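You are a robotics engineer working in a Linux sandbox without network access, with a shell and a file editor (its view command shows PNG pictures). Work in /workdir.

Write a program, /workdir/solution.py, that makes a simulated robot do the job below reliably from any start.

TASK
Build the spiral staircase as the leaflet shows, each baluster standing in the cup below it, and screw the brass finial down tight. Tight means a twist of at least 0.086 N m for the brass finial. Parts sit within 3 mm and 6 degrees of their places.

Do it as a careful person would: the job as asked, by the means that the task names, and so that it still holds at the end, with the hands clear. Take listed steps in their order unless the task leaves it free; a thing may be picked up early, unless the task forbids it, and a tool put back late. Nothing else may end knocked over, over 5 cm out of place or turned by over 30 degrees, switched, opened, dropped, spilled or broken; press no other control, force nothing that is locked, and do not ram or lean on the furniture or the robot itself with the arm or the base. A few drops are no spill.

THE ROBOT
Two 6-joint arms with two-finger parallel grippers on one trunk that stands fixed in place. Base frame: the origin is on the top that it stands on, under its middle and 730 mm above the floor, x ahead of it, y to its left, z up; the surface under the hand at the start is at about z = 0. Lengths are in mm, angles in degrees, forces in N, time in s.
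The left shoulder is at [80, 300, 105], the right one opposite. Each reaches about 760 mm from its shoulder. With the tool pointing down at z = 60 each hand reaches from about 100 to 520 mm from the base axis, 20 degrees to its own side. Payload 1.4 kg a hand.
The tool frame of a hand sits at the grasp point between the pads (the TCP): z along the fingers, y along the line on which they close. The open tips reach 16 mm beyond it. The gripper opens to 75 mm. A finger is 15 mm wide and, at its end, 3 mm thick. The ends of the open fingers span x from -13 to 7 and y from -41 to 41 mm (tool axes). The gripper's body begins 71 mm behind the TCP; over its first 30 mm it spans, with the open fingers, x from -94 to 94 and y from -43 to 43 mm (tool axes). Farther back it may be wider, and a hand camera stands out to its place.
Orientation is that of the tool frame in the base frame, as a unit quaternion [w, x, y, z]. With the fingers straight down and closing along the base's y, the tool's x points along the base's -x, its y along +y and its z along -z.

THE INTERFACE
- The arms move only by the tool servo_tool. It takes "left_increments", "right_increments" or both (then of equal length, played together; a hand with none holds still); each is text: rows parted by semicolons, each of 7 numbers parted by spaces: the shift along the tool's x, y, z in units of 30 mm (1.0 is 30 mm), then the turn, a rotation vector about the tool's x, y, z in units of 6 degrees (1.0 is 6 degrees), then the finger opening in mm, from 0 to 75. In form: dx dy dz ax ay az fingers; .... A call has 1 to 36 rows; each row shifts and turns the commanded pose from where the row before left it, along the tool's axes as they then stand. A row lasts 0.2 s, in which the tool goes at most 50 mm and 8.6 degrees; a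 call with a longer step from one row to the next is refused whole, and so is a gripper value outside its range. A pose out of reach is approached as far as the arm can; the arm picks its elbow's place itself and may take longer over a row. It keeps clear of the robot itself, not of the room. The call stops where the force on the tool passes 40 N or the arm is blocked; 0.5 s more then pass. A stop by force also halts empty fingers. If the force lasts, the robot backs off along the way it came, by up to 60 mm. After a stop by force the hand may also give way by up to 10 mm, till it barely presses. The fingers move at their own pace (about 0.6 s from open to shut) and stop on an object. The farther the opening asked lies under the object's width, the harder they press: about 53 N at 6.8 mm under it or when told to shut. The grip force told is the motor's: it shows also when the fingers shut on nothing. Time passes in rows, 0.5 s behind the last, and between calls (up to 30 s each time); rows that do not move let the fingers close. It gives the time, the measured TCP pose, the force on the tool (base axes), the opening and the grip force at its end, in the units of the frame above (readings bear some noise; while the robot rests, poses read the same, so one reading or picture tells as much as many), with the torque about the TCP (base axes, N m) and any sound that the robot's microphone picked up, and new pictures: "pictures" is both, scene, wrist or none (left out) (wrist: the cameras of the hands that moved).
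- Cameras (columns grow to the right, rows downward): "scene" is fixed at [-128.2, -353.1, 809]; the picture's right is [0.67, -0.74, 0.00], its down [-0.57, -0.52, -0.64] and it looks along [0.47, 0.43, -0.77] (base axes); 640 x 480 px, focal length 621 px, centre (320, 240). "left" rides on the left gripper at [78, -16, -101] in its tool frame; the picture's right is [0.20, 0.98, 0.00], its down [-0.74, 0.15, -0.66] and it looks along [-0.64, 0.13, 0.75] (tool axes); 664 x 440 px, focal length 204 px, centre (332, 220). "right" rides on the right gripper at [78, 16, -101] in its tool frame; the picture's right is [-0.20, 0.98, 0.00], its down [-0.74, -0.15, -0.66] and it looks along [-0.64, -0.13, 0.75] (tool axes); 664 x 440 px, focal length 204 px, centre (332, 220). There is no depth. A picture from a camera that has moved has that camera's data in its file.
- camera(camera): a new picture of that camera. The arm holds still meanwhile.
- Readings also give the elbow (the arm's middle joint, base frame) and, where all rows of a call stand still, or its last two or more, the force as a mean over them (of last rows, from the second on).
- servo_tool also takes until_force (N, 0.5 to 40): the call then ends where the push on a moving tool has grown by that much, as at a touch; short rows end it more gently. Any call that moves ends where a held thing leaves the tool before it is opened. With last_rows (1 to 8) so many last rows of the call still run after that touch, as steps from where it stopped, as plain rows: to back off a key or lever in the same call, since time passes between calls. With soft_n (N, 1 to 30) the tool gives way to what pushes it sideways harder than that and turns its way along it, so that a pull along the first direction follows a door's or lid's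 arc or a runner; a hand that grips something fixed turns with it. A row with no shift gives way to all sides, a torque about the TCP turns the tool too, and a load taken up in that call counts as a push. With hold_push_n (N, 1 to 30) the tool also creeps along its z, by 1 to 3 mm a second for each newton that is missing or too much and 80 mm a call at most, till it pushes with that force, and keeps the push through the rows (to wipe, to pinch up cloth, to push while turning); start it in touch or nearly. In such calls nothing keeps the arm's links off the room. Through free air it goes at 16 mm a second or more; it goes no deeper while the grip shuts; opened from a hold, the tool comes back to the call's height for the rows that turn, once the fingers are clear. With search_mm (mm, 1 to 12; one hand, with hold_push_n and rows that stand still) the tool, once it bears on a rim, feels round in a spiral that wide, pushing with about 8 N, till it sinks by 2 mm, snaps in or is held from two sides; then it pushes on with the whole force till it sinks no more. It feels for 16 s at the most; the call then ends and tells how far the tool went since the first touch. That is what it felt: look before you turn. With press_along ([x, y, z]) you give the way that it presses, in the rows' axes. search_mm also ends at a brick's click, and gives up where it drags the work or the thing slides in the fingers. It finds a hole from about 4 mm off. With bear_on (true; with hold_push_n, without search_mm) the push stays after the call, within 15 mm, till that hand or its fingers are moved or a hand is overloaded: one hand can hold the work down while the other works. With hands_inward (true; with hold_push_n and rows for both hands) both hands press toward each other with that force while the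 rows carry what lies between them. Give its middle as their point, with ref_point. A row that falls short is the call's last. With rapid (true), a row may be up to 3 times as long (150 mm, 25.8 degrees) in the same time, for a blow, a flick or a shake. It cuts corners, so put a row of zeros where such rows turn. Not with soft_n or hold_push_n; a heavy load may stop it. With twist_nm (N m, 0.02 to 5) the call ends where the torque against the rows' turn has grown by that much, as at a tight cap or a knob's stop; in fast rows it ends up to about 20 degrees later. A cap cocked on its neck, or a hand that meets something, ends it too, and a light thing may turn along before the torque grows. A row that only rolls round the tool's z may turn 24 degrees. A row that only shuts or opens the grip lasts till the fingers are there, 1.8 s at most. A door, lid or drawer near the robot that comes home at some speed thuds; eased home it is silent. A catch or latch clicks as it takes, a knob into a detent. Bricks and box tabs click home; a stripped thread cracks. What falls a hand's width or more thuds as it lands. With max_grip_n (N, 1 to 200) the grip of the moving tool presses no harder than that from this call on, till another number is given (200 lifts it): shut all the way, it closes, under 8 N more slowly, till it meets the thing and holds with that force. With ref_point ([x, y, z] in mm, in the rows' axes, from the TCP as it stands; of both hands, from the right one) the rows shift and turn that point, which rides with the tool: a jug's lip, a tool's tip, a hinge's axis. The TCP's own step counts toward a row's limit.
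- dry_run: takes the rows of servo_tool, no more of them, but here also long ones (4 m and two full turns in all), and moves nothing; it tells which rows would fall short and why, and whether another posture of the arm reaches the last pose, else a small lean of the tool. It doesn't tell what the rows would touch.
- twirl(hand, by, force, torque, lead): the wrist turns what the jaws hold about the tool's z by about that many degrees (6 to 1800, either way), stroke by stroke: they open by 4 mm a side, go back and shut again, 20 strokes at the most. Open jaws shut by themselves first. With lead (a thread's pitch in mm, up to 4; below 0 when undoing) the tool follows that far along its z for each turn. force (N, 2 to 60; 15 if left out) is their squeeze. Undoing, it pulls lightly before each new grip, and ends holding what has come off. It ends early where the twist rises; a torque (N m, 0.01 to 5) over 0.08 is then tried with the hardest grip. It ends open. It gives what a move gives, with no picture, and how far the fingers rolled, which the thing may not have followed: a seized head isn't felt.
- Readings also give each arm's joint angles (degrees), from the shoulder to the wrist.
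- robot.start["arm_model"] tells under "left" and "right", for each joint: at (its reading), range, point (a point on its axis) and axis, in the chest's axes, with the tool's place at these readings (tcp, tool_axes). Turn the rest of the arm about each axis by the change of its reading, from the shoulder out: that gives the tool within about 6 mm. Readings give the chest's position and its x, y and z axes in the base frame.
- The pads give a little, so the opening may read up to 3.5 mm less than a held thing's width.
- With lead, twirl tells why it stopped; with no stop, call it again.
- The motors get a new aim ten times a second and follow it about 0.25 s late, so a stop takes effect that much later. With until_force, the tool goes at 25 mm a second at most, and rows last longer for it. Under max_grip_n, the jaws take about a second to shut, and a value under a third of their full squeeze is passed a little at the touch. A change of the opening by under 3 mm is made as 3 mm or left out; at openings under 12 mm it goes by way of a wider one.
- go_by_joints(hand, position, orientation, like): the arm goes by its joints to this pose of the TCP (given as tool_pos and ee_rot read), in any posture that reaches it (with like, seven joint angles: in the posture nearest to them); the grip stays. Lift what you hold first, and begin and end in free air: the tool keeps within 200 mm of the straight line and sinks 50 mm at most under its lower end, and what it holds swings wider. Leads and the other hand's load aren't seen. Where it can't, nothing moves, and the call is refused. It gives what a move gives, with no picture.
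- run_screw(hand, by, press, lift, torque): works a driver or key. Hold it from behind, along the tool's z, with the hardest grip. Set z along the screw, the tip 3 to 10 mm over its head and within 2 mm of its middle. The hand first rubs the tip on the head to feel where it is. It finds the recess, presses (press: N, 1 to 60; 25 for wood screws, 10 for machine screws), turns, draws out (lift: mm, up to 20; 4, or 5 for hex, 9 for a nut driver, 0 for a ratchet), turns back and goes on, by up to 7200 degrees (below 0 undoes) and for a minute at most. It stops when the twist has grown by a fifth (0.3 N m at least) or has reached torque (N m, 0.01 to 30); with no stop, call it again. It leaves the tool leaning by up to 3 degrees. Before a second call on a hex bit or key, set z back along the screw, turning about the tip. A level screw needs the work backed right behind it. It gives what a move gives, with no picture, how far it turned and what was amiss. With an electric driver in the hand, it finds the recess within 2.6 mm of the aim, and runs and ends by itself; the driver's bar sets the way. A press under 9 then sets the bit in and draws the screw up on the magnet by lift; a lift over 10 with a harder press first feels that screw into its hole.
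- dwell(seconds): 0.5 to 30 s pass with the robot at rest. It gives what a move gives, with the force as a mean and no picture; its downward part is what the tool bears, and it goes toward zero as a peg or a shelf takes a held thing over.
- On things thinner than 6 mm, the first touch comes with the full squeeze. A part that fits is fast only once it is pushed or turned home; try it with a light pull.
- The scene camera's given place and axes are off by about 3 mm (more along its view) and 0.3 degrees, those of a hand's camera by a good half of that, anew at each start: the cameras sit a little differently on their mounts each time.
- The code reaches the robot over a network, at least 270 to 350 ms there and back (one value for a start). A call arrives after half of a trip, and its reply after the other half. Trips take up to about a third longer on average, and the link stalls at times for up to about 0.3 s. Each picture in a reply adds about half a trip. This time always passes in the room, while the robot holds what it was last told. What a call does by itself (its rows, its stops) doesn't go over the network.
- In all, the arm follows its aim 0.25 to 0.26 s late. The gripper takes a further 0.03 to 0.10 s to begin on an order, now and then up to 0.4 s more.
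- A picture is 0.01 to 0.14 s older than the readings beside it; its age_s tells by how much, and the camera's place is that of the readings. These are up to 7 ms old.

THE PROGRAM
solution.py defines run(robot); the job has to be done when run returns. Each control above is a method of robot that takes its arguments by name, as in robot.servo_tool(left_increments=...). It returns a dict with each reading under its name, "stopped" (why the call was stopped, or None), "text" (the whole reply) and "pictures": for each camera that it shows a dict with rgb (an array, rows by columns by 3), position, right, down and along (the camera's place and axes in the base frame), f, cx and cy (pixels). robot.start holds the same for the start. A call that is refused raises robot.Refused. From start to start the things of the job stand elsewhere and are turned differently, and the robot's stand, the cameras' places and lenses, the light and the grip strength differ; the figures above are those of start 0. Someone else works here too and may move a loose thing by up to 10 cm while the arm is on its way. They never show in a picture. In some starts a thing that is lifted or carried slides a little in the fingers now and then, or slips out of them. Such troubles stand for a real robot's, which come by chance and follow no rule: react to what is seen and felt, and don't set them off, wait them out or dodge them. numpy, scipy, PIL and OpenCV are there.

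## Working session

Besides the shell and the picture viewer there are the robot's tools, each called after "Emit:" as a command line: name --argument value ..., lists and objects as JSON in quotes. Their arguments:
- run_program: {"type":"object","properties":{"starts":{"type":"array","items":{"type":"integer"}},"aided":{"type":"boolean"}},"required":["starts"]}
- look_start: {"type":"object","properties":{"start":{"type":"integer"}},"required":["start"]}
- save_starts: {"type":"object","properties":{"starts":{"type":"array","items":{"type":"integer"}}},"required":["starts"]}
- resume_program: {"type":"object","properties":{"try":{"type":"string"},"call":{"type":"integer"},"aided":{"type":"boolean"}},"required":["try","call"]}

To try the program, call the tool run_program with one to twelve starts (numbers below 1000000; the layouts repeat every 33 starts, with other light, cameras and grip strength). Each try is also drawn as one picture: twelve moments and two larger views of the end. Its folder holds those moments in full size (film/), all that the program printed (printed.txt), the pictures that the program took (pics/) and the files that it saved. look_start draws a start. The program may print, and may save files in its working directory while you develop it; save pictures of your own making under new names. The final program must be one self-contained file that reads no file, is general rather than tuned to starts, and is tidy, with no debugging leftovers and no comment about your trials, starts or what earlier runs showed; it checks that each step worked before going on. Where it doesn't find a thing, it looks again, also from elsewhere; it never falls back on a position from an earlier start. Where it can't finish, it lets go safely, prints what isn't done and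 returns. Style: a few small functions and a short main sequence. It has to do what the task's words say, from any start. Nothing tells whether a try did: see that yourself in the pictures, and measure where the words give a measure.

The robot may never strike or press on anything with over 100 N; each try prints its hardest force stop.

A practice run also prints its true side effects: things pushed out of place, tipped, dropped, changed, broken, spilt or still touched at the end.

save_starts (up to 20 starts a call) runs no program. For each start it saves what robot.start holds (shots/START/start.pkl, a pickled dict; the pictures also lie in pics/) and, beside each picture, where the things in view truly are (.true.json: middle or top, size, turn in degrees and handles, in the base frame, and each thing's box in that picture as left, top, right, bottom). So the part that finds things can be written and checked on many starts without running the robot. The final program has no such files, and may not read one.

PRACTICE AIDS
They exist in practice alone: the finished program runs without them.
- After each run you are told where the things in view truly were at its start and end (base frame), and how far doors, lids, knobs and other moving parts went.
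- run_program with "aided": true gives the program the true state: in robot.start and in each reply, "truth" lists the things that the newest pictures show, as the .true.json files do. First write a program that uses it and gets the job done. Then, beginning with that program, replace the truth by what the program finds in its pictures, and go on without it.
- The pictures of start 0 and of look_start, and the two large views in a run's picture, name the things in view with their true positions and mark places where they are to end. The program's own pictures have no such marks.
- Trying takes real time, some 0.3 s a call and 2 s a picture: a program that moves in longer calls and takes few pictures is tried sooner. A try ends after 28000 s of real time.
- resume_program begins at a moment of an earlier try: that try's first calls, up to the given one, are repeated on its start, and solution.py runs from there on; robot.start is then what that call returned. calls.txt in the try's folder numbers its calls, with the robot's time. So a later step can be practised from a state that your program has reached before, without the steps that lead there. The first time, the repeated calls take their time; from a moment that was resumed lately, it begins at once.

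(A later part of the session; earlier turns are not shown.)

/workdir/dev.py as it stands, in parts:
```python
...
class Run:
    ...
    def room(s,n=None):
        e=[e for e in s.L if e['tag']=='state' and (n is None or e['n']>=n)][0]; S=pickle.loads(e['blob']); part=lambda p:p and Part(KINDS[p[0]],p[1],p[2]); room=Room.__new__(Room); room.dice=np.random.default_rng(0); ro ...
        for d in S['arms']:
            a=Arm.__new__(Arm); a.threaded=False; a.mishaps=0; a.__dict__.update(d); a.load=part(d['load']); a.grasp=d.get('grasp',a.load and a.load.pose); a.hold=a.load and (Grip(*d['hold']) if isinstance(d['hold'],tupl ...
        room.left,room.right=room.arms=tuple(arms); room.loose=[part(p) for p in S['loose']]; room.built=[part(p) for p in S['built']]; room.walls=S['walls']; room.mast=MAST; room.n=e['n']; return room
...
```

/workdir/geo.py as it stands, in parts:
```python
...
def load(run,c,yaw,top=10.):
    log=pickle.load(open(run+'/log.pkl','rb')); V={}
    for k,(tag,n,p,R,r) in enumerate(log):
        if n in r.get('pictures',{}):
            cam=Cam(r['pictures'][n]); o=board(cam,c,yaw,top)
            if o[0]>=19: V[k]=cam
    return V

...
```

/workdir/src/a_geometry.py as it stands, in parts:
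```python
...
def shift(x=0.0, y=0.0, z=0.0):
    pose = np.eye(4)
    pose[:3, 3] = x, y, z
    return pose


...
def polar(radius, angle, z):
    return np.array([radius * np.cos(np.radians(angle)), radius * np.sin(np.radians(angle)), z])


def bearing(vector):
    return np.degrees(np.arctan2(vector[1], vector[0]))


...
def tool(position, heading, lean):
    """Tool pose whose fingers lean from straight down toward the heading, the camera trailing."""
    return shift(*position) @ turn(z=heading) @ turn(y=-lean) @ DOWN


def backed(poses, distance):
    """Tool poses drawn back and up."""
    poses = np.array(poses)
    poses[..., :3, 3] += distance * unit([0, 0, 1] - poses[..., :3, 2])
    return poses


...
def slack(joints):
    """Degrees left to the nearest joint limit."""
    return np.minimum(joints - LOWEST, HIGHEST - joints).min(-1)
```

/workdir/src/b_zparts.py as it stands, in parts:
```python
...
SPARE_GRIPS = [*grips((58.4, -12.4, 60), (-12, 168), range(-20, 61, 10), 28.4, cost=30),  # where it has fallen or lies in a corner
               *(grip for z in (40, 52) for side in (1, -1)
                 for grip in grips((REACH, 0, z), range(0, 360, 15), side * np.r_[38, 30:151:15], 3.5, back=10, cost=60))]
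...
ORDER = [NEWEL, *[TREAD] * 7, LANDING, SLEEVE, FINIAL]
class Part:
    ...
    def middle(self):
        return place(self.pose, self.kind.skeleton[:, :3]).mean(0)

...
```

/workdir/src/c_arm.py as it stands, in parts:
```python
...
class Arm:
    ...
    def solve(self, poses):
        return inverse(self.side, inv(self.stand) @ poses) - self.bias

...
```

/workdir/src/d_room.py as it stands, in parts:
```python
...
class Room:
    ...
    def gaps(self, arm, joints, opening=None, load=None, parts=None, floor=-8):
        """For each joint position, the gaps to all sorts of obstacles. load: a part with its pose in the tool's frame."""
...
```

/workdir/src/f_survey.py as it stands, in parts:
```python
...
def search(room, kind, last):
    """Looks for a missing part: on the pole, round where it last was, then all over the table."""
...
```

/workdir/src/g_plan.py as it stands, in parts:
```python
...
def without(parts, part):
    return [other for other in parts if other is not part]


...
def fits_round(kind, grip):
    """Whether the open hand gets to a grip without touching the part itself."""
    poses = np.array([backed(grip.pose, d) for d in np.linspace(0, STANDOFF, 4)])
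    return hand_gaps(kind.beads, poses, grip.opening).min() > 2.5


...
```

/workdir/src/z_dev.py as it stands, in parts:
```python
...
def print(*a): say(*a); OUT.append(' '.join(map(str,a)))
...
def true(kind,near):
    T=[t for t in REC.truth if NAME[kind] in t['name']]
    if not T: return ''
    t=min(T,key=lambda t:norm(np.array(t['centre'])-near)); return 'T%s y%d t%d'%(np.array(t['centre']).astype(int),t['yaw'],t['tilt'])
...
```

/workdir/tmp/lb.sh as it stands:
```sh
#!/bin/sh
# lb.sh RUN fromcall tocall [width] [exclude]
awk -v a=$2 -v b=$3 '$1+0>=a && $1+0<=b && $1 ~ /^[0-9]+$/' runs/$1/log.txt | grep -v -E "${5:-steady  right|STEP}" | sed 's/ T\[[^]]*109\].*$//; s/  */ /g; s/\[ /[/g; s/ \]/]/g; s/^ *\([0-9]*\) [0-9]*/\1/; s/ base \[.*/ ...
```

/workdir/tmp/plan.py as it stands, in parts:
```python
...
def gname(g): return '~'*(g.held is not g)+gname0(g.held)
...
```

Emit:
run_program --starts '[6,0,1,22,23,26,27,28,29,30,31,32]' --aided true

```text
start 6: the program ran to its end; ended at 3156 s after 1096 calls; force stops 0; side effects: none; picture: runs/041_start6/film.png
truly, at the start (base frame, mm): tiled stair base middle [366.0, 136.0, 109.0], turned -89.0 degrees; stair tread middle [134.0, 27.0, 35.0], turned 140.0 degrees; stair tread middle [293.0, -140.0, 40.0], turned 115.0 degrees; stair tread middle [362.0, -32.0, 42.0], turned -90.0 degrees; stair tread middle [429.0, -126.0, 40.0], turned -11.0 degrees; stair tread middle [454.0, -32.0, 42.0], turned -90.0 degrees; stair tread middle [635.0, -66.0, 35.0], turned 119.0 degrees; stair tread middle [209.0, 182.0, 37.0], turned 164.0 degrees; stair landing middle [369.0, 325.0, 36.0], turned 132.0 degrees; brass finial middle [271.0, -34.0, 14.0], turned -43.0 degrees; glazed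 side panel middle [433.0, -294.0, 45.0], turned -90.0 degrees; glazed side panel middle [471.0, -294.0, 45.0], turned -90.0 degrees; glazed roof panel middle [352.0, -282.0, 9.0], turned -90.0 degrees; glazed roof panel middle [260.0, -282.0, 9.0], turned -90.0 degrees; crested ridge middle [445.0, -490.0, 21.0], turned -90.0 degrees; cactus house footing middle [320.0, -490.0, 56.0], turned -90.0 degrees
truly, at the end (base frame, mm): tiled stair base middle [364.0, 139.0, 109.0], turned -90.0 degrees; stair tread middle [338.0, 125.0, 51.0], turned -164.0 degrees; stair tread middle [391.0, 124.0, 118.0], turned -42.0 degrees; stair tread middle [349.0, 113.0, 68.0], turned -134.0 degrees; stair tread middle [395.0, 139.0, 135.0], turned -12.0 degrees; stair tread middle [364.0, 109.0, 84.0], turned -104.0 degrees; stair tread middle [390.0, 154.0, 152.0], turned 18.0 degrees; stair tread middle [379.0, 113.0, 101.0], turned -73.0 degrees; stair landing middle [368.0, 175.0, 169.0], turned 48.0 degrees; pole sleeve middle [364.0, 139.0, 178.0], turned -103.0 degrees; newel post middle [306.0, 158.0, 48.0], turned 6.0 degrees; brass finial middle [364.0, 139.0, 223.0], turned -28.0 degrees; glazed roof panel middle [260.0, -282.0, 9.0], turned -90.0 degrees; cactus house footing middle [320.0, -490.0, 56.0], turned -90.0 degrees; glazed roof panel middle [352.0, -282.0, 9.0], turned -90.0 degrees; glazed side panel middle [433.0, -294.0, 45.0], turned -90.0 degrees
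built 11 real 3513 troubles 5 ['The staircase is built and the finial is tight.']

start 0: the program ran to its end; ended at 2719 s after 962 calls; force stops 0; side effects: none; picture: runs/041_start0/film.png
truly, at the start (base frame, mm): tiled stair base middle [373.0, 125.0, 109.0], turned -83.0 degrees; stair tread middle [270.0, -32.0, 42.0], turned -90.0 degrees; stair tread middle [245.0, -138.0, 38.0], turned -1.0 degrees; stair tread middle [362.0, -32.0, 42.0], turned -90.0 degrees; stair tread middle [110.0, -76.0, 35.0], turned 100.0 degrees; stair tread middle [454.0, -32.0, 42.0], turned -90.0 degrees; stair tread middle [606.0, -128.0, 35.0], turned 47.0 degrees; stair tread middle [419.0, 306.0, 36.0], turned -98.0 degrees; stair landing middle [109.0, 94.0, 33.0], turned 107.0 degrees; pole sleeve middle [242.0, 120.0, 33.0], turned -90.0 degrees; newel post middle [242.0, 70.0, 39.0], turned -90.0 degrees; brass finial middle [240.0, 227.0, 12.0], turned -90.0 degrees; glazed side panel middle [433.0, -294.0, 45.0], turned -90.0 degrees; glazed side panel middle [471.0, -294.0, 45.0], turned -90.0 degrees; glazed roof panel middle [352.0, -282.0, 9.0], turned -90.0 degrees; glazed roof panel middle [260.0, -282.0, 9.0], turned -90.0 degrees
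truly, at the end (base frame, mm): tiled stair base middle [373.0, 125.0, 109.0], turned -83.0 degrees; stair tread middle [391.0, 100.0, 100.0], turned -67.0 degrees; stair tread middle [401.0, 112.0, 117.0], turned -37.0 degrees; stair tread middle [348.0, 107.0, 50.0], turned -158.0 degrees; stair tread middle [404.0, 127.0, 135.0], turned -7.0 degrees; stair tread middle [376.0, 94.0, 84.0], turned -97.0 degrees; stair tread middle [398.0, 142.0, 152.0], turned 23.0 degrees; stair tread middle [360.0, 97.0, 67.0], turned -127.0 degrees; stair landing middle [374.0, 162.0, 169.0], turned 53.0 degrees; pole sleeve middle [325.0, 107.0, 37.0], turned -5.0 degrees; newel post middle [313.0, 137.0, 48.0], turned -124.0 degrees; brass finial middle [240.0, 227.0, 12.0], turned -90.0 degrees; glazed roof panel middle [260.0, -282.0, 9.0], turned -90.0 degrees; cactus house footing middle [320.0, -490.0, 56.0], turned -90.0 degrees; glazed roof panel middle [352.0, -282.0, 9.0], turned -90.0 degrees; glazed side panel middle [433.0, -294.0, 45.0], turned -90.0 degrees
built 9 real 2747 troubles 12 ['Trouble: neither hand can get at the next sleeve.']

start 1: the program ran to its end; ended at 3433 s after 1232 calls; force stops 0; side effects: none; picture: runs/041_start1/film.png
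truly, at the start (base frame, mm): tiled stair base middle [376.0, 416.0, 109.0], turned 90.0 degrees; stair tread middle [270.0, 268.0, 42.0], turned -90.0 degrees; stair tread middle [144.0, 606.0, 35.0], turned 114.0 degrees; stair tread middle [365.0, 283.0, 40.0], turned 8.0 degrees; stair tread middle [142.0, 222.0, 35.0], turned 80.0 degrees; stair tread middle [454.0, 268.0, 42.0], turned -90.0 degrees; stair tread middle [460.0, 154.0, 42.0], turned -161.0 degrees; stair tread middle [111.0, 435.0, 35.0], turned -160.0 degrees; stair landing middle [369.0, 568.0, 42.0], turned 90.0 degrees; pole sleeve middle [242.0, 420.0, 33.0], turned -90.0 degrees; newel post middle [242.0, 370.0, 39.0], turned -90.0 degrees; brass finial middle [236.0, 627.0, 11.0], turned 82.0 degrees; door gable middle [435.0, -354.0, 74.0], turned 0.0 degrees; potting bench middle [312.0, -375.0, 22.0], turned -90.0 degrees; crested ridge middle [445.0, -190.0, 21.0], turned -90.0 degrees; cactus house footing middle [320.0, -190.0, 56.0], turned -90.0 degrees
truly, at the end (base frame, mm): tiled stair base middle [376.0, 416.0, 109.0], turned 90.0 degrees; stair tread middle [350.0, 431.0, 118.0], turned 138.0 degrees; stair tread middle [376.0, 446.0, 84.0], turned 76.0 degrees; stair tread middle [349.0, 401.0, 152.0], turned -163.0 degrees; stair tread middle [402.0, 430.0, 51.0], turned 15.0 degrees; stair tread middle [361.0, 442.0, 101.0], turned 107.0 degrees; stair tread middle [345.0, 416.0, 135.0], turned 167.0 degrees; stair landing middle [371.0, 380.0, 169.0], turned -133.0 degrees; pole sleeve middle [376.0, 416.0, 178.0], turned -76.0 degrees; brass finial middle [376.0, 416.0, 223.0], turned -54.0 degrees; potting bench middle [312.0, -375.0, 22.0], turned -90.0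 degrees; blue cactus planter middle [243.0, -331.0, 17.0], turned -87.0 degrees; door gable middle [435.0, -354.0, 74.0], turned 0.0 degrees; cactus house footing middle [320.0, -190.0, 56.0], turned -90.0 degrees; crested ridge middle [445.0, -190.0, 21.0], turned -90.0 degrees; glazed roof panel middle [260.0, 18.0, 9.0], turned -90.0 degrees
built 11 real 3974 troubles 5 ['The staircase is built and the finial is tight.']

start 22: the program ran to its end; ended at 2689 s after 957 calls; force stops 0; side effects: none; picture: runs/041_start22/film.png
truly, at the start (base frame, mm): tiled stair base middle [360.0, 107.0, 109.0], turned -84.0 degrees; stair tread middle [127.0, 111.0, 35.0], turned -5.0 degrees; stair tread middle [170.0, -100.0, 35.0], turned 15.0 degrees; stair tread middle [362.0, -32.0, 42.0], turned -90.0 degrees; stair tread middle [362.0, -129.0, 42.0], turned -90.0 degrees; stair tread middle [454.0, -32.0, 42.0], turned -90.0 degrees; stair tread middle [454.0, -129.0, 42.0], turned -90.0 degrees; stair tread middle [345.0, 261.0, 40.0], turned 79.0 degrees; stair landing middle [453.0, 258.0, 33.0], turned 86.0 degrees; pole sleeve middle [242.0, 120.0, 33.0], turned -90.0 degrees; newel post middle [242.0, 70.0, 39.0], turned -90.0 degrees; brass finial middle [167.0, 10.0, 9.0], turned 92.0 degrees; glazed side panel middle [433.0, -294.0, 45.0], turned -90.0 degrees; glazed side panel middle [471.0, -294.0, 45.0], turned -90.0 degrees; glazed roof panel middle [352.0, -282.0, 9.0], turned -90.0 degrees; glazed roof panel middle [260.0, -282.0, 9.0], turned -90.0 degrees
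truly, at the end (base frame, mm): tiled stair base middle [359.0, 108.0, 109.0], turned -84.0 degrees; stair tread middle [389.0, 111.0, 135.0], turned -7.0 degrees; stair tread middle [383.0, 125.0, 152.0], turned 24.0 degrees; stair tread middle [334.0, 91.0, 51.0], turned -159.0 degrees; stair tread middle [362.0, 78.0, 84.0], turned -97.0 degrees; stair tread middle [346.0, 81.0, 68.0], turned -128.0 degrees; stair tread middle [376.0, 83.0, 101.0], turned -67.0 degrees; stair tread middle [386.0, 95.0, 118.0], turned -37.0 degrees; stair landing middle [359.0, 144.0, 169.0], turned 54.0 degrees; pole sleeve middle [359.0, 108.0, 178.0], turned -146.0 degrees; newel post middle [299.0, 120.0, 48.0], turned -134.0 degrees; brass finial middle [359.0, 108.0, 223.0], turned 133.0 degrees; glazed roof panel middle [260.0, -282.0, 9.0], turned -90.0 degrees; cactus house footing middle [320.0, -490.0, 56.0], turned -90.0 degrees; glazed roof panel middle [352.0, -282.0, 9.0], turned -90.0 degrees; glazed side panel middle [433.0, -294.0, 45.0], turned -90.0 degrees
built 11 real 3140 troubles 1 ['The staircase is built and the finial is tight.']

start 23: the program ran to its end; ended at 3326 s after 1152 calls; force stops 0; side effects: none; picture: runs/041_start23/film.png
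truly, at the start (base frame, mm): tiled stair base middle [405.0, 135.0, 109.0], turned 173.0 degrees; stair tread middle [270.0, -32.0, 42.0], turned -90.0 degrees; stair tread middle [270.0, -129.0, 42.0], turned -90.0 degrees; stair tread middle [362.0, -32.0, 42.0], turned -90.0 degrees; stair tread middle [590.0, -83.0, 35.0], turned -1.0 degrees; stair tread middle [157.0, -38.0, 35.0], turned -115.0 degrees; stair tread middle [425.0, -139.0, 40.0], turned -110.0 degrees; stair tread middle [221.0, 384.0, 35.0], turned 100.0 degrees; stair landing middle [424.0, 339.0, 33.0], turned -120.0 degrees; pole sleeve middle [242.0, 120.0, 33.0], turned -90.0 degrees; newel post middle [242.0, 70.0, 39.0], turned -90.0 degrees; brass finial middle [166.0, 167.0, 9.0], turned 14.0 degrees; glazed side panel middle [433.0, -294.0, 45.0], turned -90.0 degrees; glazed side panel middle [471.0, -294.0, 45.0], turned -90.0 degrees; glazed roof panel middle [352.0, -282.0, 9.0], turned -90.0 degrees; glazed roof panel middle [260.0, -282.0, 9.0], turned -90.0 degrees
truly, at the end (base frame, mm): tiled stair base middle [406.0, 138.0, 109.0], turned 173.0 degrees; stair tread middle [379.0, 127.0, 101.0], turned -169.0 degrees; stair tread middle [396.0, 166.0, 51.0], turned 98.0 degrees; stair tread middle [377.0, 142.0, 84.0], turned 160.0 degrees; stair tread middle [418.0, 110.0, 152.0], turned -80.0 degrees; stair tread middle [388.0, 114.0, 118.0], turned -140.0 degrees; stair tread middle [383.0, 157.0, 68.0], turned 129.0 degrees; stair tread middle [403.0, 108.0, 135.0], turned -110.0 degrees; stair landing middle [441.0, 129.0, 169.0], turned -50.0 degrees; pole sleeve middle [407.0, 138.0, 178.0], turned -126.0 degrees; newel post middle [432.0, 193.0, 48.0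], turned -135.0 degrees; brass finial middle [406.0, 138.0, 223.0], turned 129.0 degrees; glazed roof panel middle [260.0, -282.0, 9.0], turned -90.0 degrees; cactus house footing middle [320.0, -490.0, 56.0], turned -90.0 degrees; glazed roof panel middle [352.0, -282.0, 9.0], turned -90.0 degrees; glazed side panel middle [433.0, -294.0, 45.0], turned -90.0 degrees
built 11 real 3749 troubles 5 ['The staircase is built and the finial is tight.']

start 26: the program ran to its end; ended at 2444 s after 852 calls; force stops 0; side effects: none; picture: runs/041_start26/film.png
truly, at the start (base frame, mm): tiled stair base middle [304.0, 113.0, 109.0], turned -167.0 degrees; stair tread middle [220.0, -32.0, 42.0], turned -90.0 degrees; stair tread middle [153.0, -132.0, 36.0], turned 105.0 degrees; stair tread middle [102.0, 5.0, 35.0], turned 130.0 degrees; stair tread middle [303.0, -116.0, 42.0], turned -99.0 degrees; stair tread middle [404.0, -32.0, 42.0], turned -90.0 degrees; stair tread middle [424.0, -140.0, 41.0], turned 13.0 degrees; stair tread middle [399.0, 297.0, 35.0], turned -104.0 degrees; stair landing middle [66.0, 143.0, 33.0], turned 88.0 degrees; pole sleeve middle [192.0, 120.0, 33.0], turned -90.0 degrees; newel post middle [192.0, 70.0, 39.0], turned -90.0 degrees; brass finial middle [221.0, 364.0, 9.0], turned 67.0 degrees; glazed side panel middle [383.0, -294.0, 45.0], turned -90.0 degrees; glazed side panel middle [421.0, -294.0, 45.0], turned -90.0 degrees; glazed roof panel middle [302.0, -282.0, 9.0], turned -90.0 degrees; staircase leaflet middle [570.0, 193.0, 133.0], turned -91.0 degrees
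truly, at the end (base frame, mm): tiled stair base middle [302.0, 112.0, 109.0], turned -166.0 degrees; stair tread middle [293.0, 84.0, 118.0], turned -120.0 degrees; stair tread middle [309.0, 83.0, 135.0], turned -90.0 degrees; stair tread middle [323.0, 90.0, 152.0], turned -60.0 degrees; stair landing middle [338.0, 116.0, 169.0], turned -29.0 degrees; pole sleeve middle [302.0, 112.0, 178.0], turned -99.0 degrees; newel post middle [306.0, 171.0, 48.0], turned -85.0 degrees; brass finial middle [302.0, 112.0, 223.0], turned 10.0 degrees; glazed roof panel middle [210.0, -282.0, 9.0], turned -90.0 degrees; cactus house footing middle [270.0, -490.0, 56.0], turned -90.0 degrees; glazed roof panel middle [302.0, -282.0, 9.0], turned -90.0 degrees; glazed side panel middle [383.0, -294.0, 45.0], turned -90.0 degrees; glazed side panel middle [421.0, -294.0, 45.0], turned -90.0 degrees; crested ridge middle [395.0, -490.0, 21.0], turned -90.0 degrees; blue cactus planter middle [193.0, -631.0, 17.0], turned -87.0 degrees; door gable middle [385.0, -654.0, 74.0], turned 0.0 degrees
built 11 real 3086 troubles 0 ['The staircase is built and the finial is tight.']

start 27: the program ran to its end; ended at 2879 s after 1011 calls; force stops 1, the hardest at 40 N; side effects: none; picture: runs/041_start27/film.png
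truly, at the start (base frame, mm): tiled stair base middle [360.0, 329.0, 109.0], turned -83.0 degrees; stair tread middle [270.0, 168.0, 42.0], turned -90.0 degrees; stair tread middle [154.0, 135.0, 35.0], turned 10.0 degrees; stair tread middle [362.0, 168.0, 42.0], turned -90.0 degrees; stair tread middle [300.0, 63.0, 42.0], turned 142.0 degrees; stair tread middle [454.0, 168.0, 42.0], turned -90.0 degrees; stair tread middle [454.0, 71.0, 42.0], turned -90.0 degrees; stair tread middle [124.0, 470.0, 35.0], turned 98.0 degrees; stair landing middle [445.0, 524.0, 33.0], turned 112.0 degrees; pole sleeve middle [242.0, 320.0, 33.0], turned -90.0 degrees; newel post middle [242.0, 270.0, 39.0], turned -90.0 degrees; brass finial middle [134.0, 216.0, 9.0], turned 82.0 degrees; crested ridge middle [445.0, -290.0, 21.0], turned -90.0 degrees; cactus house footing middle [320.0, -290.0, 56.0], turned -90.0 degrees; door gable middle [435.0, -454.0, 74.0], turned 0.0 degrees; glazed side panel middle [433.0, -94.0, 45.0], turned -90.0 degrees
truly, at the end (base frame, mm): tiled stair base middle [357.0, 326.0, 109.0], turned -86.0 degrees; stair tread middle [331.0, 311.0, 51.0], turned -160.0 degrees; stair tread middle [382.0, 343.0, 152.0], turned 20.0 degrees; stair tread middle [383.0, 313.0, 118.0], turned -40.0 degrees; stair tread middle [387.0, 328.0, 135.0], turned -10.0 degrees; stair tread middle [343.0, 300.0, 68.0], turned -130.0 degrees; stair tread middle [358.0, 297.0, 84.0], turned -99.0 degrees; stair tread middle [373.0, 301.0, 101.0], turned -70.0 degrees; stair landing middle [359.0, 362.0, 169.0], turned 50.0 degrees; pole sleeve middle [356.0, 327.0, 178.0], turned -149.0 degrees; newel post middle [298.0, 341.0, 48.0], turned -161.0 degrees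; brass finial middle [357.0, 326.0, 223.0], turned 152.0 degrees; blue cactus planter middle [243.0, -431.0, 17.0], turned -87.0 degrees; potting bench middle [312.0, -475.0, 22.0], turned -90.0 degrees; cactus house footing middle [320.0, -290.0, 56.0], turned -90.0 degrees; door gable middle [435.0, -454.0, 74.0], turned 0.0 degrees
built 11 real 3377 troubles 2 ['The staircase is built and the finial is tight.']

start 28: the program ran to its end; ended at 3288 s after 1137 calls; force stops 0; side effects: none; picture: runs/041_start28/film.png
truly, at the start (base frame, mm): tiled stair base middle [418.0, 139.0, 109.0], turned 86.0 degrees; stair tread middle [156.0, -23.0, 35.0], turned 169.0 degrees; stair tread middle [176.0, -120.0, 35.0], turned -74.0 degrees; stair tread middle [119.0, 86.0, 35.0], turned 145.0 degrees; stair tread middle [306.0, -130.0, 40.0], turned 90.0 degrees; stair tread middle [297.0, -15.0, 42.0], turned -123.0 degrees; stair tread middle [559.0, -114.0, 35.0], turned -13.0 degrees; stair tread middle [224.0, 284.0, 36.0], turned -85.0 degrees; stair landing middle [349.0, 347.0, 35.0], turned 168.0 degrees; pole sleeve middle [242.0, 120.0, 33.0], turned -90.0 degrees; newel post middle [242.0, 70.0, 39.0], turned -90.0 degrees; brass finial middle [282.0, 225.0, 12.0], turned -105.0 degrees; glazed side panel middle [433.0, -294.0, 45.0], turned -90.0 degrees; glazed side panel middle [471.0, -294.0, 45.0], turned -90.0 degrees; glazed roof panel middle [352.0, -282.0, 9.0], turned -90.0 degrees; glazed roof panel middle [260.0, -282.0, 9.0], turned -90.0 degrees
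truly, at the end (base frame, mm): tiled stair base middle [416.0, 141.0, 109.0], turned 84.0 degrees; stair tread middle [419.0, 171.0, 84.0], turned 71.0 degrees; stair tread middle [392.0, 158.0, 118.0], turned 132.0 degrees; stair tread middle [403.0, 168.0, 101.0], turned 102.0 degrees; stair tread middle [388.0, 128.0, 152.0], turned -168.0 degrees; stair tread middle [386.0, 143.0, 135.0], turned 162.0 degrees; stair landing middle [408.0, 105.0, 169.0], turned -138.0 degrees; pole sleeve middle [416.0, 140.0, 178.0], turned -144.0 degrees; brass finial middle [416.0, 141.0, 223.0], turned 91.0 degrees; glazed roof panel middle [260.0, -282.0, 9.0], turned -90.0 degrees; cactus house footing middle [320.0, -490.0, 56.0], turned -90.0 degrees; glazed roof panel middle [352.0, -282.0, 9.0], turned -90.0 degrees; glazed side panel middle [433.0, -294.0, 45.0], turned -90.0 degrees; glazed side panel middle [471.0, -294.0, 45.0], turned -90.0 degrees; crested ridge middle [445.0, -490.0, 21.0], turned -90.0 degrees; blue cactus planter middle [243.0, -631.0, 17.0], turned -87.0 degrees
built 11 real 3896 troubles 3 ['The staircase is built and the finial is tight.']

start 29: the program ran to its end; ended at 2836 s after 989 calls; force stops 0; side effects: none; picture: runs/041_start29/film.png
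truly, at the start (base frame, mm): tiled stair base middle [376.0, 129.0, 109.0], turned -89.0 degrees; stair tread middle [270.0, -32.0, 42.0], turned -90.0 degrees; stair tread middle [136.0, -48.0, 35.0], turned -32.0 degrees; stair tread middle [152.0, 152.0, 35.0], turned -130.0 degrees; stair tread middle [362.0, -129.0, 42.0], turned -90.0 degrees; stair tread middle [457.0, -24.0, 40.0], turned -165.0 degrees; stair tread middle [485.0, -150.0, 41.0], turned 49.0 degrees; stair tread middle [254.0, 293.0, 42.0], turned -169.0 degrees; stair landing middle [440.0, 280.0, 33.0], turned 162.0 degrees; pole sleeve middle [242.0, 120.0, 33.0], turned -90.0 degrees; newel post middle [242.0, 70.0, 39.0], turned -90.0 degrees; brass finial middle [339.0, -57.0, 14.0], turned 154.0 degrees; glazed side panel middle [433.0, -294.0, 45.0], turned -90.0 degrees; glazed side panel middle [471.0, -294.0, 45.0], turned -90.0 degrees; glazed roof panel middle [352.0, -282.0, 9.0], turned -90.0 degrees; glazed roof panel middle [260.0, -282.0, 9.0], turned -90.0 degrees
truly, at the end (base frame, mm): tiled stair base middle [376.0, 129.0, 109.0], turned -88.0 degrees; stair tread middle [350.0, 114.0, 51.0], turned -163.0 degrees; stair tread middle [402.0, 115.0, 118.0], turned -40.0 degrees; stair tread middle [402.0, 145.0, 152.0], turned 20.0 degrees; stair tread middle [361.0, 103.0, 68.0], turned -132.0 degrees; stair tread middle [377.0, 99.0, 84.0], turned -102.0 degrees; stair tread middle [392.0, 104.0, 101.0], turned -71.0 degrees; stair tread middle [406.0, 130.0, 135.0], turned -10.0 degrees; stair landing middle [379.0, 165.0, 169.0], turned 50.0 degrees; pole sleeve middle [376.0, 129.0, 178.0], turned -138.0 degrees; newel post middle [318.0, 146.0, 48.0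], turned -123.0 degrees; brass finial middle [376.0, 129.0, 223.0], turned 95.0 degrees; glazed roof panel middle [260.0, -282.0, 9.0], turned -90.0 degrees; cactus house footing middle [320.0, -490.0, 56.0], turned -90.0 degrees; glazed roof panel middle [352.0, -282.0, 9.0], turned -90.0 degrees; glazed side panel middle [433.0, -294.0, 45.0], turned -90.0 degrees
built 11 real 3456 troubles 0 ['The staircase is built and the finial is tight.']

start 30: the program ran to its end; ended at 4489 s after 1443 calls; force stops 0; side effects: stair landing is still touched; picture: runs/041_start30/film.png
truly, at the start (base frame, mm): tiled stair base middle [348.0, 243.0, 109.0], turned -87.0 degrees; stair tread middle [296.0, 72.0, 41.0], turned 106.0 degrees; stair tread middle [270.0, -29.0, 42.0], turned -90.0 degrees; stair tread middle [120.0, 194.0, 35.0], turned 6.0 degrees; stair tread middle [362.0, -29.0, 42.0], turned -90.0 degrees; stair tread middle [454.0, 68.0, 42.0], turned -90.0 degrees; stair tread middle [551.0, -86.0, 35.0], turned 92.0 degrees; stair tread middle [152.0, 413.0, 35.0], turned -26.0 degrees; stair landing middle [312.0, 416.0, 38.0], turned 68.0 degrees; pole sleeve middle [242.0, 220.0, 33.0], turned -90.0 degrees; brass finial middle [184.0, 290.0, 9.0], turned -71.0 degrees; glazed side panel middle [433.0, -194.0, 45.0], turned -90.0 degrees; glazed side panel middle [471.0, -194.0, 45.0], turned -90.0 degrees; crested ridge middle [445.0, -390.0, 21.0], turned -90.0 degrees; cactus house footing middle [320.0, -390.0, 56.0], turned -90.0 degrees; glazed roof panel middle [352.0, -182.0, 9.0], turned -90.0 degrees
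truly, at the end (base frame, mm): tiled stair base middle [351.0, 248.0, 109.0], turned -90.0 degrees; stair tread middle [351.0, 217.0, 84.0], turned -103.0 degrees; stair tread middle [336.0, 221.0, 67.0], turned -134.0 degrees; stair tread middle [366.0, 221.0, 101.0], turned -74.0 degrees; stair tread middle [378.0, 232.0, 118.0], turned -44.0 degrees; stair tread middle [325.0, 233.0, 50.0], turned -164.0 degrees; stair tread middle [551.0, -86.0, 35.0], turned 92.0 degrees; stair tread middle [382.0, 247.0, 135.0], turned -14.0 degrees; stair landing middle [312.0, 417.0, 38.0], turned 68.0 degrees; pole sleeve middle [242.0, 220.0, 33.0], turned -90.0 degrees; newel post middle [293.0, 267.0, 48.0], turned -37.0 degrees; brass finial middle [184.0, 290.0, 9.0], turned -71.0 degrees; cactus house footing middle [320.0, -390.0, 56.0], turned -90.0 degrees; blue cactus planter middle [243.0, -531.0, 17.0], turned -87.0 degrees; potting bench middle [312.0, -575.0, 22.0], turned -90.0 degrees; crested ridge middle [445.0, -390.0, 21.0], turned -90.0 degrees
built 7 real 3715 troubles 12 ['Trouble: the tread is not where it was.']

start 31: the program ran to its end; ended at 3260 s after 1106 calls; force stops 0; side effects: none; picture: runs/041_start31/film.png
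truly, at the start (base frame, mm): tiled stair base middle [392.0, 116.0, 109.0], turned -101.0 degrees; stair tread middle [318.0, 301.0, 40.0], turned -51.0 degrees; stair tread middle [153.0, 110.0, 35.0], turned -112.0 degrees; stair tread middle [110.0, 29.0, 35.0], turned -6.0 degrees; stair tread middle [153.0, -112.0, 35.0], turned -82.0 degrees; stair tread middle [454.0, -32.0, 42.0], turned -90.0 degrees; stair tread middle [602.0, -111.0, 35.0], turned 28.0 degrees; stair tread middle [193.0, 292.0, 37.0], turned 174.0 degrees; stair landing middle [447.0, 308.0, 33.0], turned 100.0 degrees; pole sleeve middle [242.0, 120.0, 33.0], turned -90.0 degrees; newel post middle [242.0, 70.0, 39.0], turned -90.0 degrees; brass finial middle [345.0, -77.0, 14.0], turned 163.0 degrees; glazed side panel middle [433.0, -294.0, 45.0], turned -90.0 degrees; glazed side panel middle [471.0, -294.0, 45.0], turned -90.0 degrees; glazed roof panel middle [352.0, -282.0, 9.0], turned -90.0 degrees; glazed roof panel middle [260.0, -282.0, 9.0], turned -90.0 degrees
truly, at the end (base frame, mm): tiled stair base middle [389.0, 118.0, 109.0], turned -100.0 degrees; stair tread middle [384.0, 88.0, 84.0], turned -113.0 degrees; stair tread middle [412.0, 99.0, 118.0], turned -51.0 degrees; stair tread middle [400.0, 90.0, 101.0], turned -82.0 degrees; stair tread middle [370.0, 95.0, 68.0], turned -144.0 degrees; stair tread middle [417.0, 129.0, 152.0], turned 8.0 degrees; stair tread middle [419.0, 113.0, 135.0], turned -22.0 degrees; stair landing middle [399.0, 153.0, 169.0], turned 39.0 degrees; pole sleeve middle [389.0, 118.0, 178.0], turned -120.0 degrees; brass finial middle [389.0, 118.0, 223.0], turned 118.0 degrees; glazed roof panel middle [260.0, -282.0, 9.0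], turned -90.0 degrees; cactus house footing middle [320.0, -490.0, 56.0], turned -90.0 degrees; glazed roof panel middle [352.0, -282.0, 9.0], turned -90.0 degrees; glazed side panel middle [433.0, -294.0, 45.0], turned -90.0 degrees; glazed side panel middle [471.0, -294.0, 45.0], turned -90.0 degrees; crested ridge middle [445.0, -490.0, 21.0], turned -90.0 degrees
built 11 real 4086 troubles 2 ['The staircase is built and the finial is tight.']

start 32: the program ran to its end; ended at 2051 s after 738 calls; force stops 0; side effects: none; picture: runs/041_start32/film.png
truly, at the start (base frame, mm): tiled stair base middle [398.0, 315.0, 109.0], turned -94.0 degrees; stair tread middle [256.0, 160.0, 39.0], turned 156.0 degrees; stair tread middle [146.0, 63.0, 35.0], turned 105.0 degrees; stair tread middle [147.0, 188.0, 35.0], turned -39.0 degrees; stair tread middle [362.0, 71.0, 42.0], turned -90.0 degrees; stair tread middle [454.0, 168.0, 42.0], turned -90.0 degrees; stair tread middle [543.0, 0.0, 35.0], turned -172.0 degrees; stair tread middle [151.0, 441.0, 35.0], turned -78.0 degrees; stair landing middle [435.0, 545.0, 33.0], turned -82.0 degrees; pole sleeve middle [242.0, 320.0, 33.0], turned -90.0 degrees; newel post middle [242.0, 270.0, 39.0], turned -90.0 degrees; brass finial middle [360.0, 460.0, 14.0], turned 142.0 degrees; crested ridge middle [445.0, -290.0, 21.0], turned -90.0 degrees; cactus house footing middle [320.0, -290.0, 56.0], turned -90.0 degrees; door gable middle [435.0, -454.0, 74.0], turned 0.0 degrees; glazed side panel middle [433.0, -94.0, 45.0], turned -90.0 degrees
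truly, at the end (base frame, mm): tiled stair base middle [398.0, 315.0, 109.0], turned -94.0 degrees; stair tread middle [371.0, 302.0, 50.0], turned -169.0 degrees; stair tread middle [428.0, 311.0, 135.0], turned -19.0 degrees; stair tread middle [411.0, 287.0, 101.0], turned -78.0 degrees; stair tread middle [395.0, 284.0, 84.0], turned -107.0 degrees; stair tread middle [381.0, 290.0, 67.0], turned -138.0 degrees; stair tread middle [380.0, 290.0, 152.0], turned -140.0 degrees; stair tread middle [423.0, 297.0, 118.0], turned -48.0 degrees; stair landing middle [435.0, 545.0, 33.0], turned -82.0 degrees; pole sleeve middle [242.0, 320.0, 33.0], turned -90.0 degrees; newel post middle [342.0, 338.0, 48.0], turned 174.0 degrees; brass finial middle [360.0, 460.0, 14.0], turned 142.0 degrees; blue cactus planter middle [243.0, -431.0, 17.0], turned -87.0 degrees; potting bench middle [312.0, -475.0, 22.0], turned -90.0 degrees; cactus house footing middle [320.0, -290.0, 56.0], turned -90.0 degrees; door gable middle [435.0, -454.0, 74.0], turned 0.0 degrees
built 7 real 1880 troubles 12 ['Trouble: neither hand can get at the next tread.']
```

```bash
cd /workdir; for d in runs/041_start*; do echo $d; grep "Trouble\|Traceback" $d/log.txt | sed 's/Trouble: //' | awk '{$2="";print}' | tr '\n' '|' | cut -c1-700; echo; done; grep -h leant runs/041*/printed.txt runs/041*/log.txt | cut -c1-200 | head
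```

```text
runs/041_start0
476  neither hand can get at the next tread.|689  the sleeve has turned in the fingers.|692  the sleeve has turned in the fingers.|698  the sleeve has turned in the fingers.|720  the sleeve is not where it was.|748  the sleeve is not where it was.|781  neither hand can get at the next sleeve.|812  neither hand can get at the next sleeve.|859  neither hand can get at the next sleeve.|888  neither hand can get at the next sleeve.|933  the sleeve is not where it was.|960  neither hand can get at the next sleeve.|

runs/041_start1
555  neither hand can get at the next tread.|728  the landing has slipped from the left hand.|863  the finial lies the other way round.|878  the finial lies the other way round.|910  the left arm was stopped: stopped in row 8 (left hand): the held thing left the tool; the commanded pose is now the measured one.|

runs/041_start22
339  the tread is not where it was.|

runs/041_start23
127  something is in the way of the left hand.|560  the tread lies askew in the fingers.|570  the tread has slipped from the right hand.|739  the base is not where it should be.|755  the landing has turned in the fingers.|

runs/041_start26

runs/041_start27
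639  neither hand can get at the next finial.|678  the left arm was stopped: stopped in row 1 (left hand): the force on the tool passed its limit at 40 N (the readings are from after the stop); the commanded pose is now the measured one.|

runs/041_start28
575  neither hand can get at the next tread.|777  the base is not where it should be.|893  the finial has turned in the fingers.|

runs/041_start29

runs/041_start30
288  a tread is nowhere to be seen.|660  the tread is not where it was.|707  the tread is not where it was.|804  a tread is nowhere to be seen.|925  neither hand can get at the next tread.|976  the tread is not where it was.|1028  the tread is not where it was.|1131  a tread is nowhere to be seen.|1249  a tread is nowhere to be seen.|1300  the tread is not where it was.|1352  the tread is not where it was.|1441  the tread is not where it was.|

runs/041_start31
732  the finial has turned in the fingers.|823  the finial does not go on.|

runs/041_start32
396  neither hand can get at the next tread.|449  the left arm cannot reach a pose.|480  the left arm cannot reach a pose.|483  the left arm cannot reach a pose.|486  the left arm cannot reach a pose.|489  the left arm cannot reach a pose.|541  neither hand can get at the next tread.|591  neither hand can get at the next tread.|641  neither hand can get at the next tread.|673  neither hand can get at the next tread.|710  neither hand can get at the next tread.|736  neither hand can get at the next tread.|

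runs/041_start6
432  the tread is not where it was.|578  neither hand can get at the next tread.|761  the finial is not where it was.|800  the finial lies the other way round.|821  the finial lies the other way round.|
```

```bash
cd /workdir; sh tmp/lb.sh 041_start32 350 560 170 | head -70; head -20 runs/041_start32/log.txt | cut -c1-130 | grep -v study
```

```text
355 refit True tread [152 503 34] y60 T[145 505 35] y60 t17 lag[-0 -0 -2] Lt0.81
355 take left tread@[151 469 2] 78/60 False
360 refit True tread [152 502 35] y60 T[145 505 35] y60 t17 lag[-0 -0 -2] Lt0.76
362 refit True tread [151 503 35] y60 T[145 505 35] y60 t17 lag[-0 0 -0] Lt0.72
367 took hand[-0 -0 0][0 0 -1] w2 Lt0.75
367 thread -10.0
374 sight [0 0 132] a-10 hand[-0 -0 0][0 0 -2] w2 lag[-0 0 0] Lt0.82 Lr0.68
378 sight [0 -0 122] a-10 hand[-0 -1 0][0 0 -2] w2 lag[0 -0 -0] Lt0.82 Lr0.81
380 sight [0 -0 109] a-9 hand[-0 -1 0][0 0 -1] w2 lag[0 -0 1] Lt0.81 Lr0.98
380 lower [406 312 99] ..
389 lags 1 1 4 5 3 -2 -0 -0 way [[108.0, -10], [7.0, 0]]
389 set_home 0.0
390 sight [-0 0 8] a1 hand[-0 -3 0][-0 0 -0] w2 lag[-0 0 1] Lt0.73 Lt0.84
394 accept True [-0 0 0] [0 2 -1] tread [436 308 135] y-18 T[429 312 135] y-18 t2 Lt0.79 Lt0.77
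396 Trouble: neither hand can get at the next tread.
396 steady left
398 relocate 
417 search tread [527 0 38]
435 found; missing []
435 found; missing []
435 restage left tread@[580 14 3] b90/45 [189 569 2]
435 take left tread@[580 14 3] b90/45
439 refit True tread [549 -3 36] y-172 T[543 0 35] y-172 t17 lag[-0 0 5] Lt0.32 Lt0.18 Lt0.00 Lt0.82
443 refit True tread [549 -3 36] y-172 T[543 0 35] y-172 t17 lag[-0 0 -3] Lt0.84
449 took hand[1 -12 -1][-2 -1 8] w3 Lt0.81
449 put_down left [189 569 2]
449 Trouble: the left arm cannot reach a pose.
449 steady left
451 relocate 
463 thread 215.0
468 sight [-0 -0 115] a218 hand[-0 -0 0][2 1 2] w3 lag[-0 -0 -1] Lt0.80 Lr0.98
470 sight [-0 1 104] a215 hand[-0 -0 0][0 1 3] w3 lag[0 0 -0] Lt0.72 Lr0.96
473 sight [1 0 108] a215 hand[-0 0 0][2 1 2] w3 lag[0 0 0] Lt0.76 Lr0.91
478 sight [0 -0 90] a214 hand[-0 -0 0][0 1 2] w3 lag[1 0 -0] Lt0.74 Lr0.95
478 lower [406 311 116] ..
480 Trouble: the left arm cannot reach a pose.
480 steady left
483 sight [-0 0 71] a205 hand[-0 -0 0][0 1 4] w3 lag[-0 -0 3] Lt0.77 Lt0.84
483 lower [406 311 116] ..
483 Trouble: the left arm cannot reach a pose.
483 steady left
486 sight [-0 0 71] a205 hand[-0 -0 0][0 1 4] w3 lag[-0 -0 3] Lt0.78 Lt0.86
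486 lower [406 312 116] ..
486 Trouble: the left arm cannot reach a pose.
486 steady left
489 sight [0 0 70] a205 hand[-0 -0 0][0 1 4] w3 lag[-0 0 3] Lt0.78 Lt0.85
489 lower [406 312 116] ..
489 Trouble: the left arm cannot reach a pose.
489 steady left
493 relocate 
523 search tread [364 284 225]
541 found; missing []
541 found; missing []
541 Trouble: neither hand can get at the next tread.
541 steady left
543 relocate 
  82   200    found; missing []
  82   200 walls [650.  523.4 523.4   4.   12.  154.  111. ] base [405.4 311.5  14. ] -94
  82   200 left [-0.   0.5  0.3 -1.2 -0.7  3.8] [ 5.   1.1 -1.2] [ 0.2 -0.7  0. ]
  82   200 right [-0.3 -0.3 -0.3  5.7 -1.6  0.1] [29.3 -8.  -9.9] [-0.8 -0.1  0. ]
  82   200     base [405.4 311.5 109. ] y-94 T[398 315 109] y-94 t0
  82   200     landing [442.4 540.8  33.1] y-82 T[435 545  33] y-82 t11
  82   200     tread [158.6 439.3  34.1] y-78 T[151 441  35] y-78 t17
  82   200     tread [263.4 157.5  39.4] y155 T[256 160  39] y156 t18
  82   200     tread [461.5 164.4  40.8] y-90 T[454 168  42] y-90 t0
  82   200     tread [368.6  66.7  40.7] y-90 T[362  71  42] y-90 t0
  82   200     tread [152.8  59.5  33.2] y105 T[146  63  35] y105 t17
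  82   200     tread [153.4 184.5  33.9] y-39 T[147 188  35] y-39 t17
  82   200     tread [549.1  -5.5  33.5] y-172 T[543   0  35] y-172 t17
  82   200     sleeve [250.6 316.9  30.3] y24 T[242 320  33] y-90 t0
  82   200     newel [248.8 267.2  38. ] y23 T[242 270  39] y-90 t0
  82   200     finial [370. 460.  13.] y-99 T[360 460  14] y142 t93
  82   200 STEP 1 newel post cpu 40 mem 177
  82   200 take  left newel@[249. 267.   4.] ~0/40 False
```

```bash
cd /workdir; export OMP_NUM_THREADS=1; cat > tmp/s47.py <<'EOF'
import sys; A=sys.argv[1:]; sys.argv=sys.argv[:1]
exec(open('tmp/plan.py').read())
for name,n in zip(A[::2],A[1::2]):
    R=Run(name); room=R.room(int(n)); kind=ORDER[len(room.built)-1]
    for a in room.arms: a.aim=a.solve(tool(a.root+polar(180,20*a.side,250),20*a.side,35))
    print(name,room.n,'foot %.0f end %.0f kit %.0f'%(room.walls[1][0][3],room.walls[1][1][3],-room.walls[3][0][3]))
    for part in [p for p in room.loose if p.kind is kind]:
        P=part.pose; print(' ',kind.name,part.middle().round(),round(bearing(P[:3,0])))
        for arm in room.arms:
            G=[g for g in kind.grips+SPARE_GRIPS*(not kind.round) if fits_round(kind,g)]; out=[]
            for g in G:
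                T=np.array([backed(P@g.pose,d) for d in (0,18,36)]+[shift(z=45)@P@g.pose]); q=arm.solve(T); ga=room.gaps(arm,q,opening=g.opening,parts=without(room.parts,part)); out.append((round(min(ga.min(),2*slack(q).min()-4)),gname(g),round(slack(q).min()),np.minimum(ga.min(0),99).round().astype(int).tolist()))
            for o in sorted(out,key=lambda o:-o[0])[:3]: print('   ',arm.name[0],*o)
EOF
python tmp/s47.py 041_start32 394 041_start0 470 041_start1 550 041_start28 570 041_start27 635 2>&1 | cut -c1-150; for s in 0 1 28 27 6; do grep -A12 "neither hand" runs/041_start$s/log.txt | grep -m3 "restage\|took\|take" | cut -c1-120; done
```

```text
041_start32 394 foot 523 end 111 kit -4
  tread [527.   0.  38.] -172
    l -5 b90/45 7 [40, 32, 36, 66, 99, 27, 10, 8, -5, 92]
    l -7 b90/60 39 [40, 32, 47, 39, 99, -7, 36, 19, -6, 99]
    l -11 e-192/40 18 [40, 32, 45, 51, 99, 73, 6, 17, -11, 39]
    r -11 e-192/40 60 [40, 32, 45, 60, 99, 68, 6, 17, -11, 27]
    r -14 e-192/30 45 [40, 32, 44, 84, 99, 72, -14, 16, -13, 17]
    r -17 e-192/20 25 [40, 32, 44, 86, 99, 74, -17, 16, -14, 2]
041_start0 474 foot 518 end -39 kit -200
  tread [ 631. -119.   39.] 47
    l -15 b-50/50 4 [23, 32, 5, -15, 99, -7, 99, 55, 63, 99]
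    l -23 b-65/50 26 [24, 32, -3, -23, 99, -22, 99, 76, 79, 99]
    l -29 b-60/60 42 [29, 32, -9, -29, 99, -16, 99, 72, 80, 99]
    r -6 e-12/40 23 [40, 32, 46, 49, 99, -6, 50, 41, 5, 45]
    r -6 e-12/50 47 [40, 32, 45, 25, 99, 4, 35, 17, -6, 43]
    r -13 e-12/60 62 [40, 32, 20, 0, 99, 15, 34, -8, -13, 39]
041_start1 553 foot 512 end 246 kit 104
  tread [156. 246.  38.] 80
    l -3 b-105/-60 3 [40, -3, 27, 29, 99, 99, 99, 21, 16, 99]
    l -6 b-90/-60 4 [40, -6, 26, 29, 99, 99, 99, 65, 61, 99]
    l -8 b-90/-45 8 [40, -8, 37, 80, 99, 99, 99, 72, 77, 99]
    r -7 h30/56 67 [12, 32, 6, -6, 99, 99, 99, -7, 99, 23]
    r -16 h15/40 59 [-16, 32, 5, 24, 99, 99, 99, 44, 99, 59]
    r -16 h15/56 60 [7, 32, 4, -16, 99, 99, 99, 32, 99, 31]
041_start28 573 foot 520 end -65 kit -204
  tread [ 586. -129.   38.] -13
    l -9 h15/56 37 [40, 32, 4, -9, 99, 3, 87, 36, 44, 99]
    l -15 h0/40 20 [40, 32, 4, 21, 99, -15, 99, 61, 69, 99]
    l -16 h30/62 6 [40, 32, 4, -16, 99, 27, 60, -7, 0, 99]
    r -6 ~78/60 62 [40, 32, 48, 31, 99, -6, 53, 23, 0, 39]
    r -8 h30/56 66 [40, 32, 5, -8, 99, 15, 84, 30, 35, 45]
    r -12 ~78/50 32 [40, 32, 48, 64, 99, -11, 27, 56, -12, 37]
041_start27 637 foot 530 end 88 kit 8
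  finial [135. 217.   6.] -75
    l -6 b-180/-135 10 [-1, 4, -6, -4, 99, 99, 99, 68, 99, 82]
    l -6 ~b-180/-135 7 [40, 3, -6, -4, 99, 99, 99, 11, 99, 79]
    l -7 b-180/-120 15 [25, -7, 4, 46, 99, 99, 99, 57, 99, 99]
    r -14 ~b0/135 73 [-14, 32, 3, -4, 99, 99, 99, 68, 99, 88]
    r -25 b0/135 73 [-25, 32, 3, -4, 99, 99, 99, 96, 99, 96]
    r -31 ~b0/120 43 [-31, 32, 3, 33, 99, 99, 99, 99, 99, 89]
 501  1382 restage  right tread@[ 602. -160.    2.] e-12/50 [ 123.5 -105.3    2.8]
 501  1382 take  right tread@[ 602. -160.    2.] e-12/50
 513  1424    took hand[-0.2  0.9 -2.4][ 1.5 -0.4 -0.3] w26.2 Rt0.82
 583  1570 restage  right tread@[152. 194.   2.] h30/56 [277.6 192.1   2.8]
 583  1570 take  right tread@[152. 194.   2.] h30/56
 609  1705 take  left tread@[ 530. -126.    2.] h15/56 False
 626  1758    took hand[-5.3 -2.1 -1.8][-1.2  2.  -7.8] w15.8 Lt0.91
 666  1822 restage  left finial@[132. 204.  10.] b-180/-135 [185.6 481.3  13. ]
 666  1822 take  left finial@[132. 204.  10.] b-180/-135
 606  1693 restage  right tread@[691. -69.   5.] b-75/45 [ 266.9 -170.2    2.8]
 606  1693 take  right tread@[691. -69.   5.] b-75/45
```

```bash
cd /workdir; export OMP_NUM_THREADS=1; cat > tmp/s48.py <<'EOF'
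from dev import *
seen={}
for d in sorted(glob.glob('runs/04[01]_*')):
    R=Run(d.split('/')[1])
    try: room=R.room(0)
    except Exception: continue
    s=int(d.split('start')[1]); T={}
    for f in glob.glob(f'shots/{s}/pics/*.true.json'):
        for t in json.load(open(f))['things']: T[t['name'],tuple(t['centre'])]=t
    for t in T.values(): seen.setdefault(t['name'],t)
    L=open(d+'/log.txt').read().splitlines(); import re
    off=[]
    for l in L[:22]:
        m=re.search(r' (tread|landing|sleeve|newel|base) \[(.*?)\] y-?\d+ T\[(.*?)\]',l)
        if m and 'refit' not in l: off.append(np.array(m.group(2).split(),float)-np.array(m.group(3).split(),float))
    off=np.median(off,0); c=[t for t in T.values() if 'footing' in t['name']]; p=[t for t in T.values() if 'side panel' in t['name']]
    x0,y0=(c[0]['centre'][0]-78,c[0]['centre'][1]+610) if c else (min(t['centre'][0] for t in p)-191,p[0]['centre'][1]+414)
    w=room.walls; print(d[5:],'x0 %d y0 %d off'%(x0,y0),off.round(),'wall %.0f foot %.0f end %.0f kit %.0f'%(w[0][0][3]-off[1]-y0,w[1][0][3]-off[0]-x0,w[1][1][3]-off[1]-y0,-w[3][0][3]-off[1]-y0))
for k,t in seen.items():
    if not any(w in k for w in('tread','landing','sleeve','newel','finial')): print(k,t['centre'],t['size'],t['yaw'],t.get('tilt'))
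EOF
python tmp/s48.py 2>&1 | cut -c1-150
```

```text
040_start0 x0 242 y0 120 off [ 1.  2. -0.] wall 336 foot 275 end -161 kit -322
040_start1 x0 242 y0 420 off [ 0.  5. -1.] wall 333 foot 270 end -182 kit -321
040_start11 x0 242 y0 120 off [ 2.  2. -0.] wall 332 foot 289 end -189 kit -318
040_start14 x0 242 y0 120 off [ 5.  0. -0.] wall 334 foot 284 end -187 kit -316
040_start2 x0 242 y0 420 off [-1. -5. -1.] wall 327 foot 271 end -173 kit -323
040_start21 x0 242 y0 120 off [-8.  2. -0.] wall 332 foot 278 end -114 kit -318
040_start4 x0 242 y0 220 off [ 1.  1. -2.] wall 333 foot 295 end -227 kit -313
040_start5 x0 242 y0 520 off [ 5. -2. -1.] wall 328 foot 288 end -145 kit -302
040_start7 x0 242 y0 120 off [ 0. -0. -0.] wall 330 foot 287 end -152 kit -320
040_start8 x0 242 y0 120 off [6. 3. 0.] wall 335 foot 274 end -150 kit -319
040_start9 x0 242 y0 120 off [10. -6. -0.] wall 332 foot 276 end -108 kit -318
041_start0 x0 242 y0 120 off [ 1.  1. -0.] wall 337 foot 275 end -160 kit -321
041_start1 x0 242 y0 420 off [-0.  5. -1.] wall 333 foot 271 end -179 kit -321
041_start22 x0 242 y0 120 off [-4.  4. -1.] wall 334 foot 278 end -184 kit -316
041_start23 x0 242 y0 120 off [-3.  5. -0.] wall 333 foot 272 end -143 kit -321
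041_start26 x0 192 y0 120 off [ 8.  3. -1.] wall 331 foot 278 end -145 kit -319
041_start27 x0 242 y0 320 off [-1.  5. -1.] wall 329 foot 290 end -237 kit -317
041_start28 x0 242 y0 120 off [-1. -1. -1.] wall 331 foot 279 end -184 kit -323
041_start29 x0 242 y0 120 off [-2. -3. -1.] wall 333 foot 283 end -185 kit -317
041_start30 x0 242 y0 220 off [-2. 10. -1.] wall 332 foot 283 end -222 kit -318
041_start31 x0 242 y0 120 off [-1.  3. -1.] wall 331 foot 283 end -163 kit -319
041_start32 x0 242 y0 320 off [ 7. -4. -1.] wall 334 foot 274 end -206 kit -320
041_start6 x0 242 y0 120 off [21.  8. -0.] wall 330 foot 275 end -125 kit -320
tiled stair base [373.0, 125.0, 109.0] [156.0, 156.0, 218.0] -83.0 0
glazed side panel [433.0, -294.0, 45.0] [140.0, 4.0, 80.0] -90.0 0
glazed roof panel [352.0, -282.0, 9.0] [164.0, 62.0, 17.0] -90.0 0
door gable [435.0, -354.0, 74.0] [127.0, 4.0, 139.0] 0.0 0
potting bench [312.0, -375.0, 22.0] [120.0, 40.0, 44.0] -90.0 0
crested ridge [445.0, -190.0, 21.0] [168.0, 4.0, 32.0] -90.0 0
cactus house footing [320.0, -190.0, 56.0] [184.0, 136.0, 112.0] -90.0 0
staircase leaflet [617.0, 230.0, 133.0] [420.0, 193.0, 265.0] -86.0 0
blue cactus planter [243.0, -231.0, 17.0] [52.0, 32.0, 34.0] -87.0 0
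```

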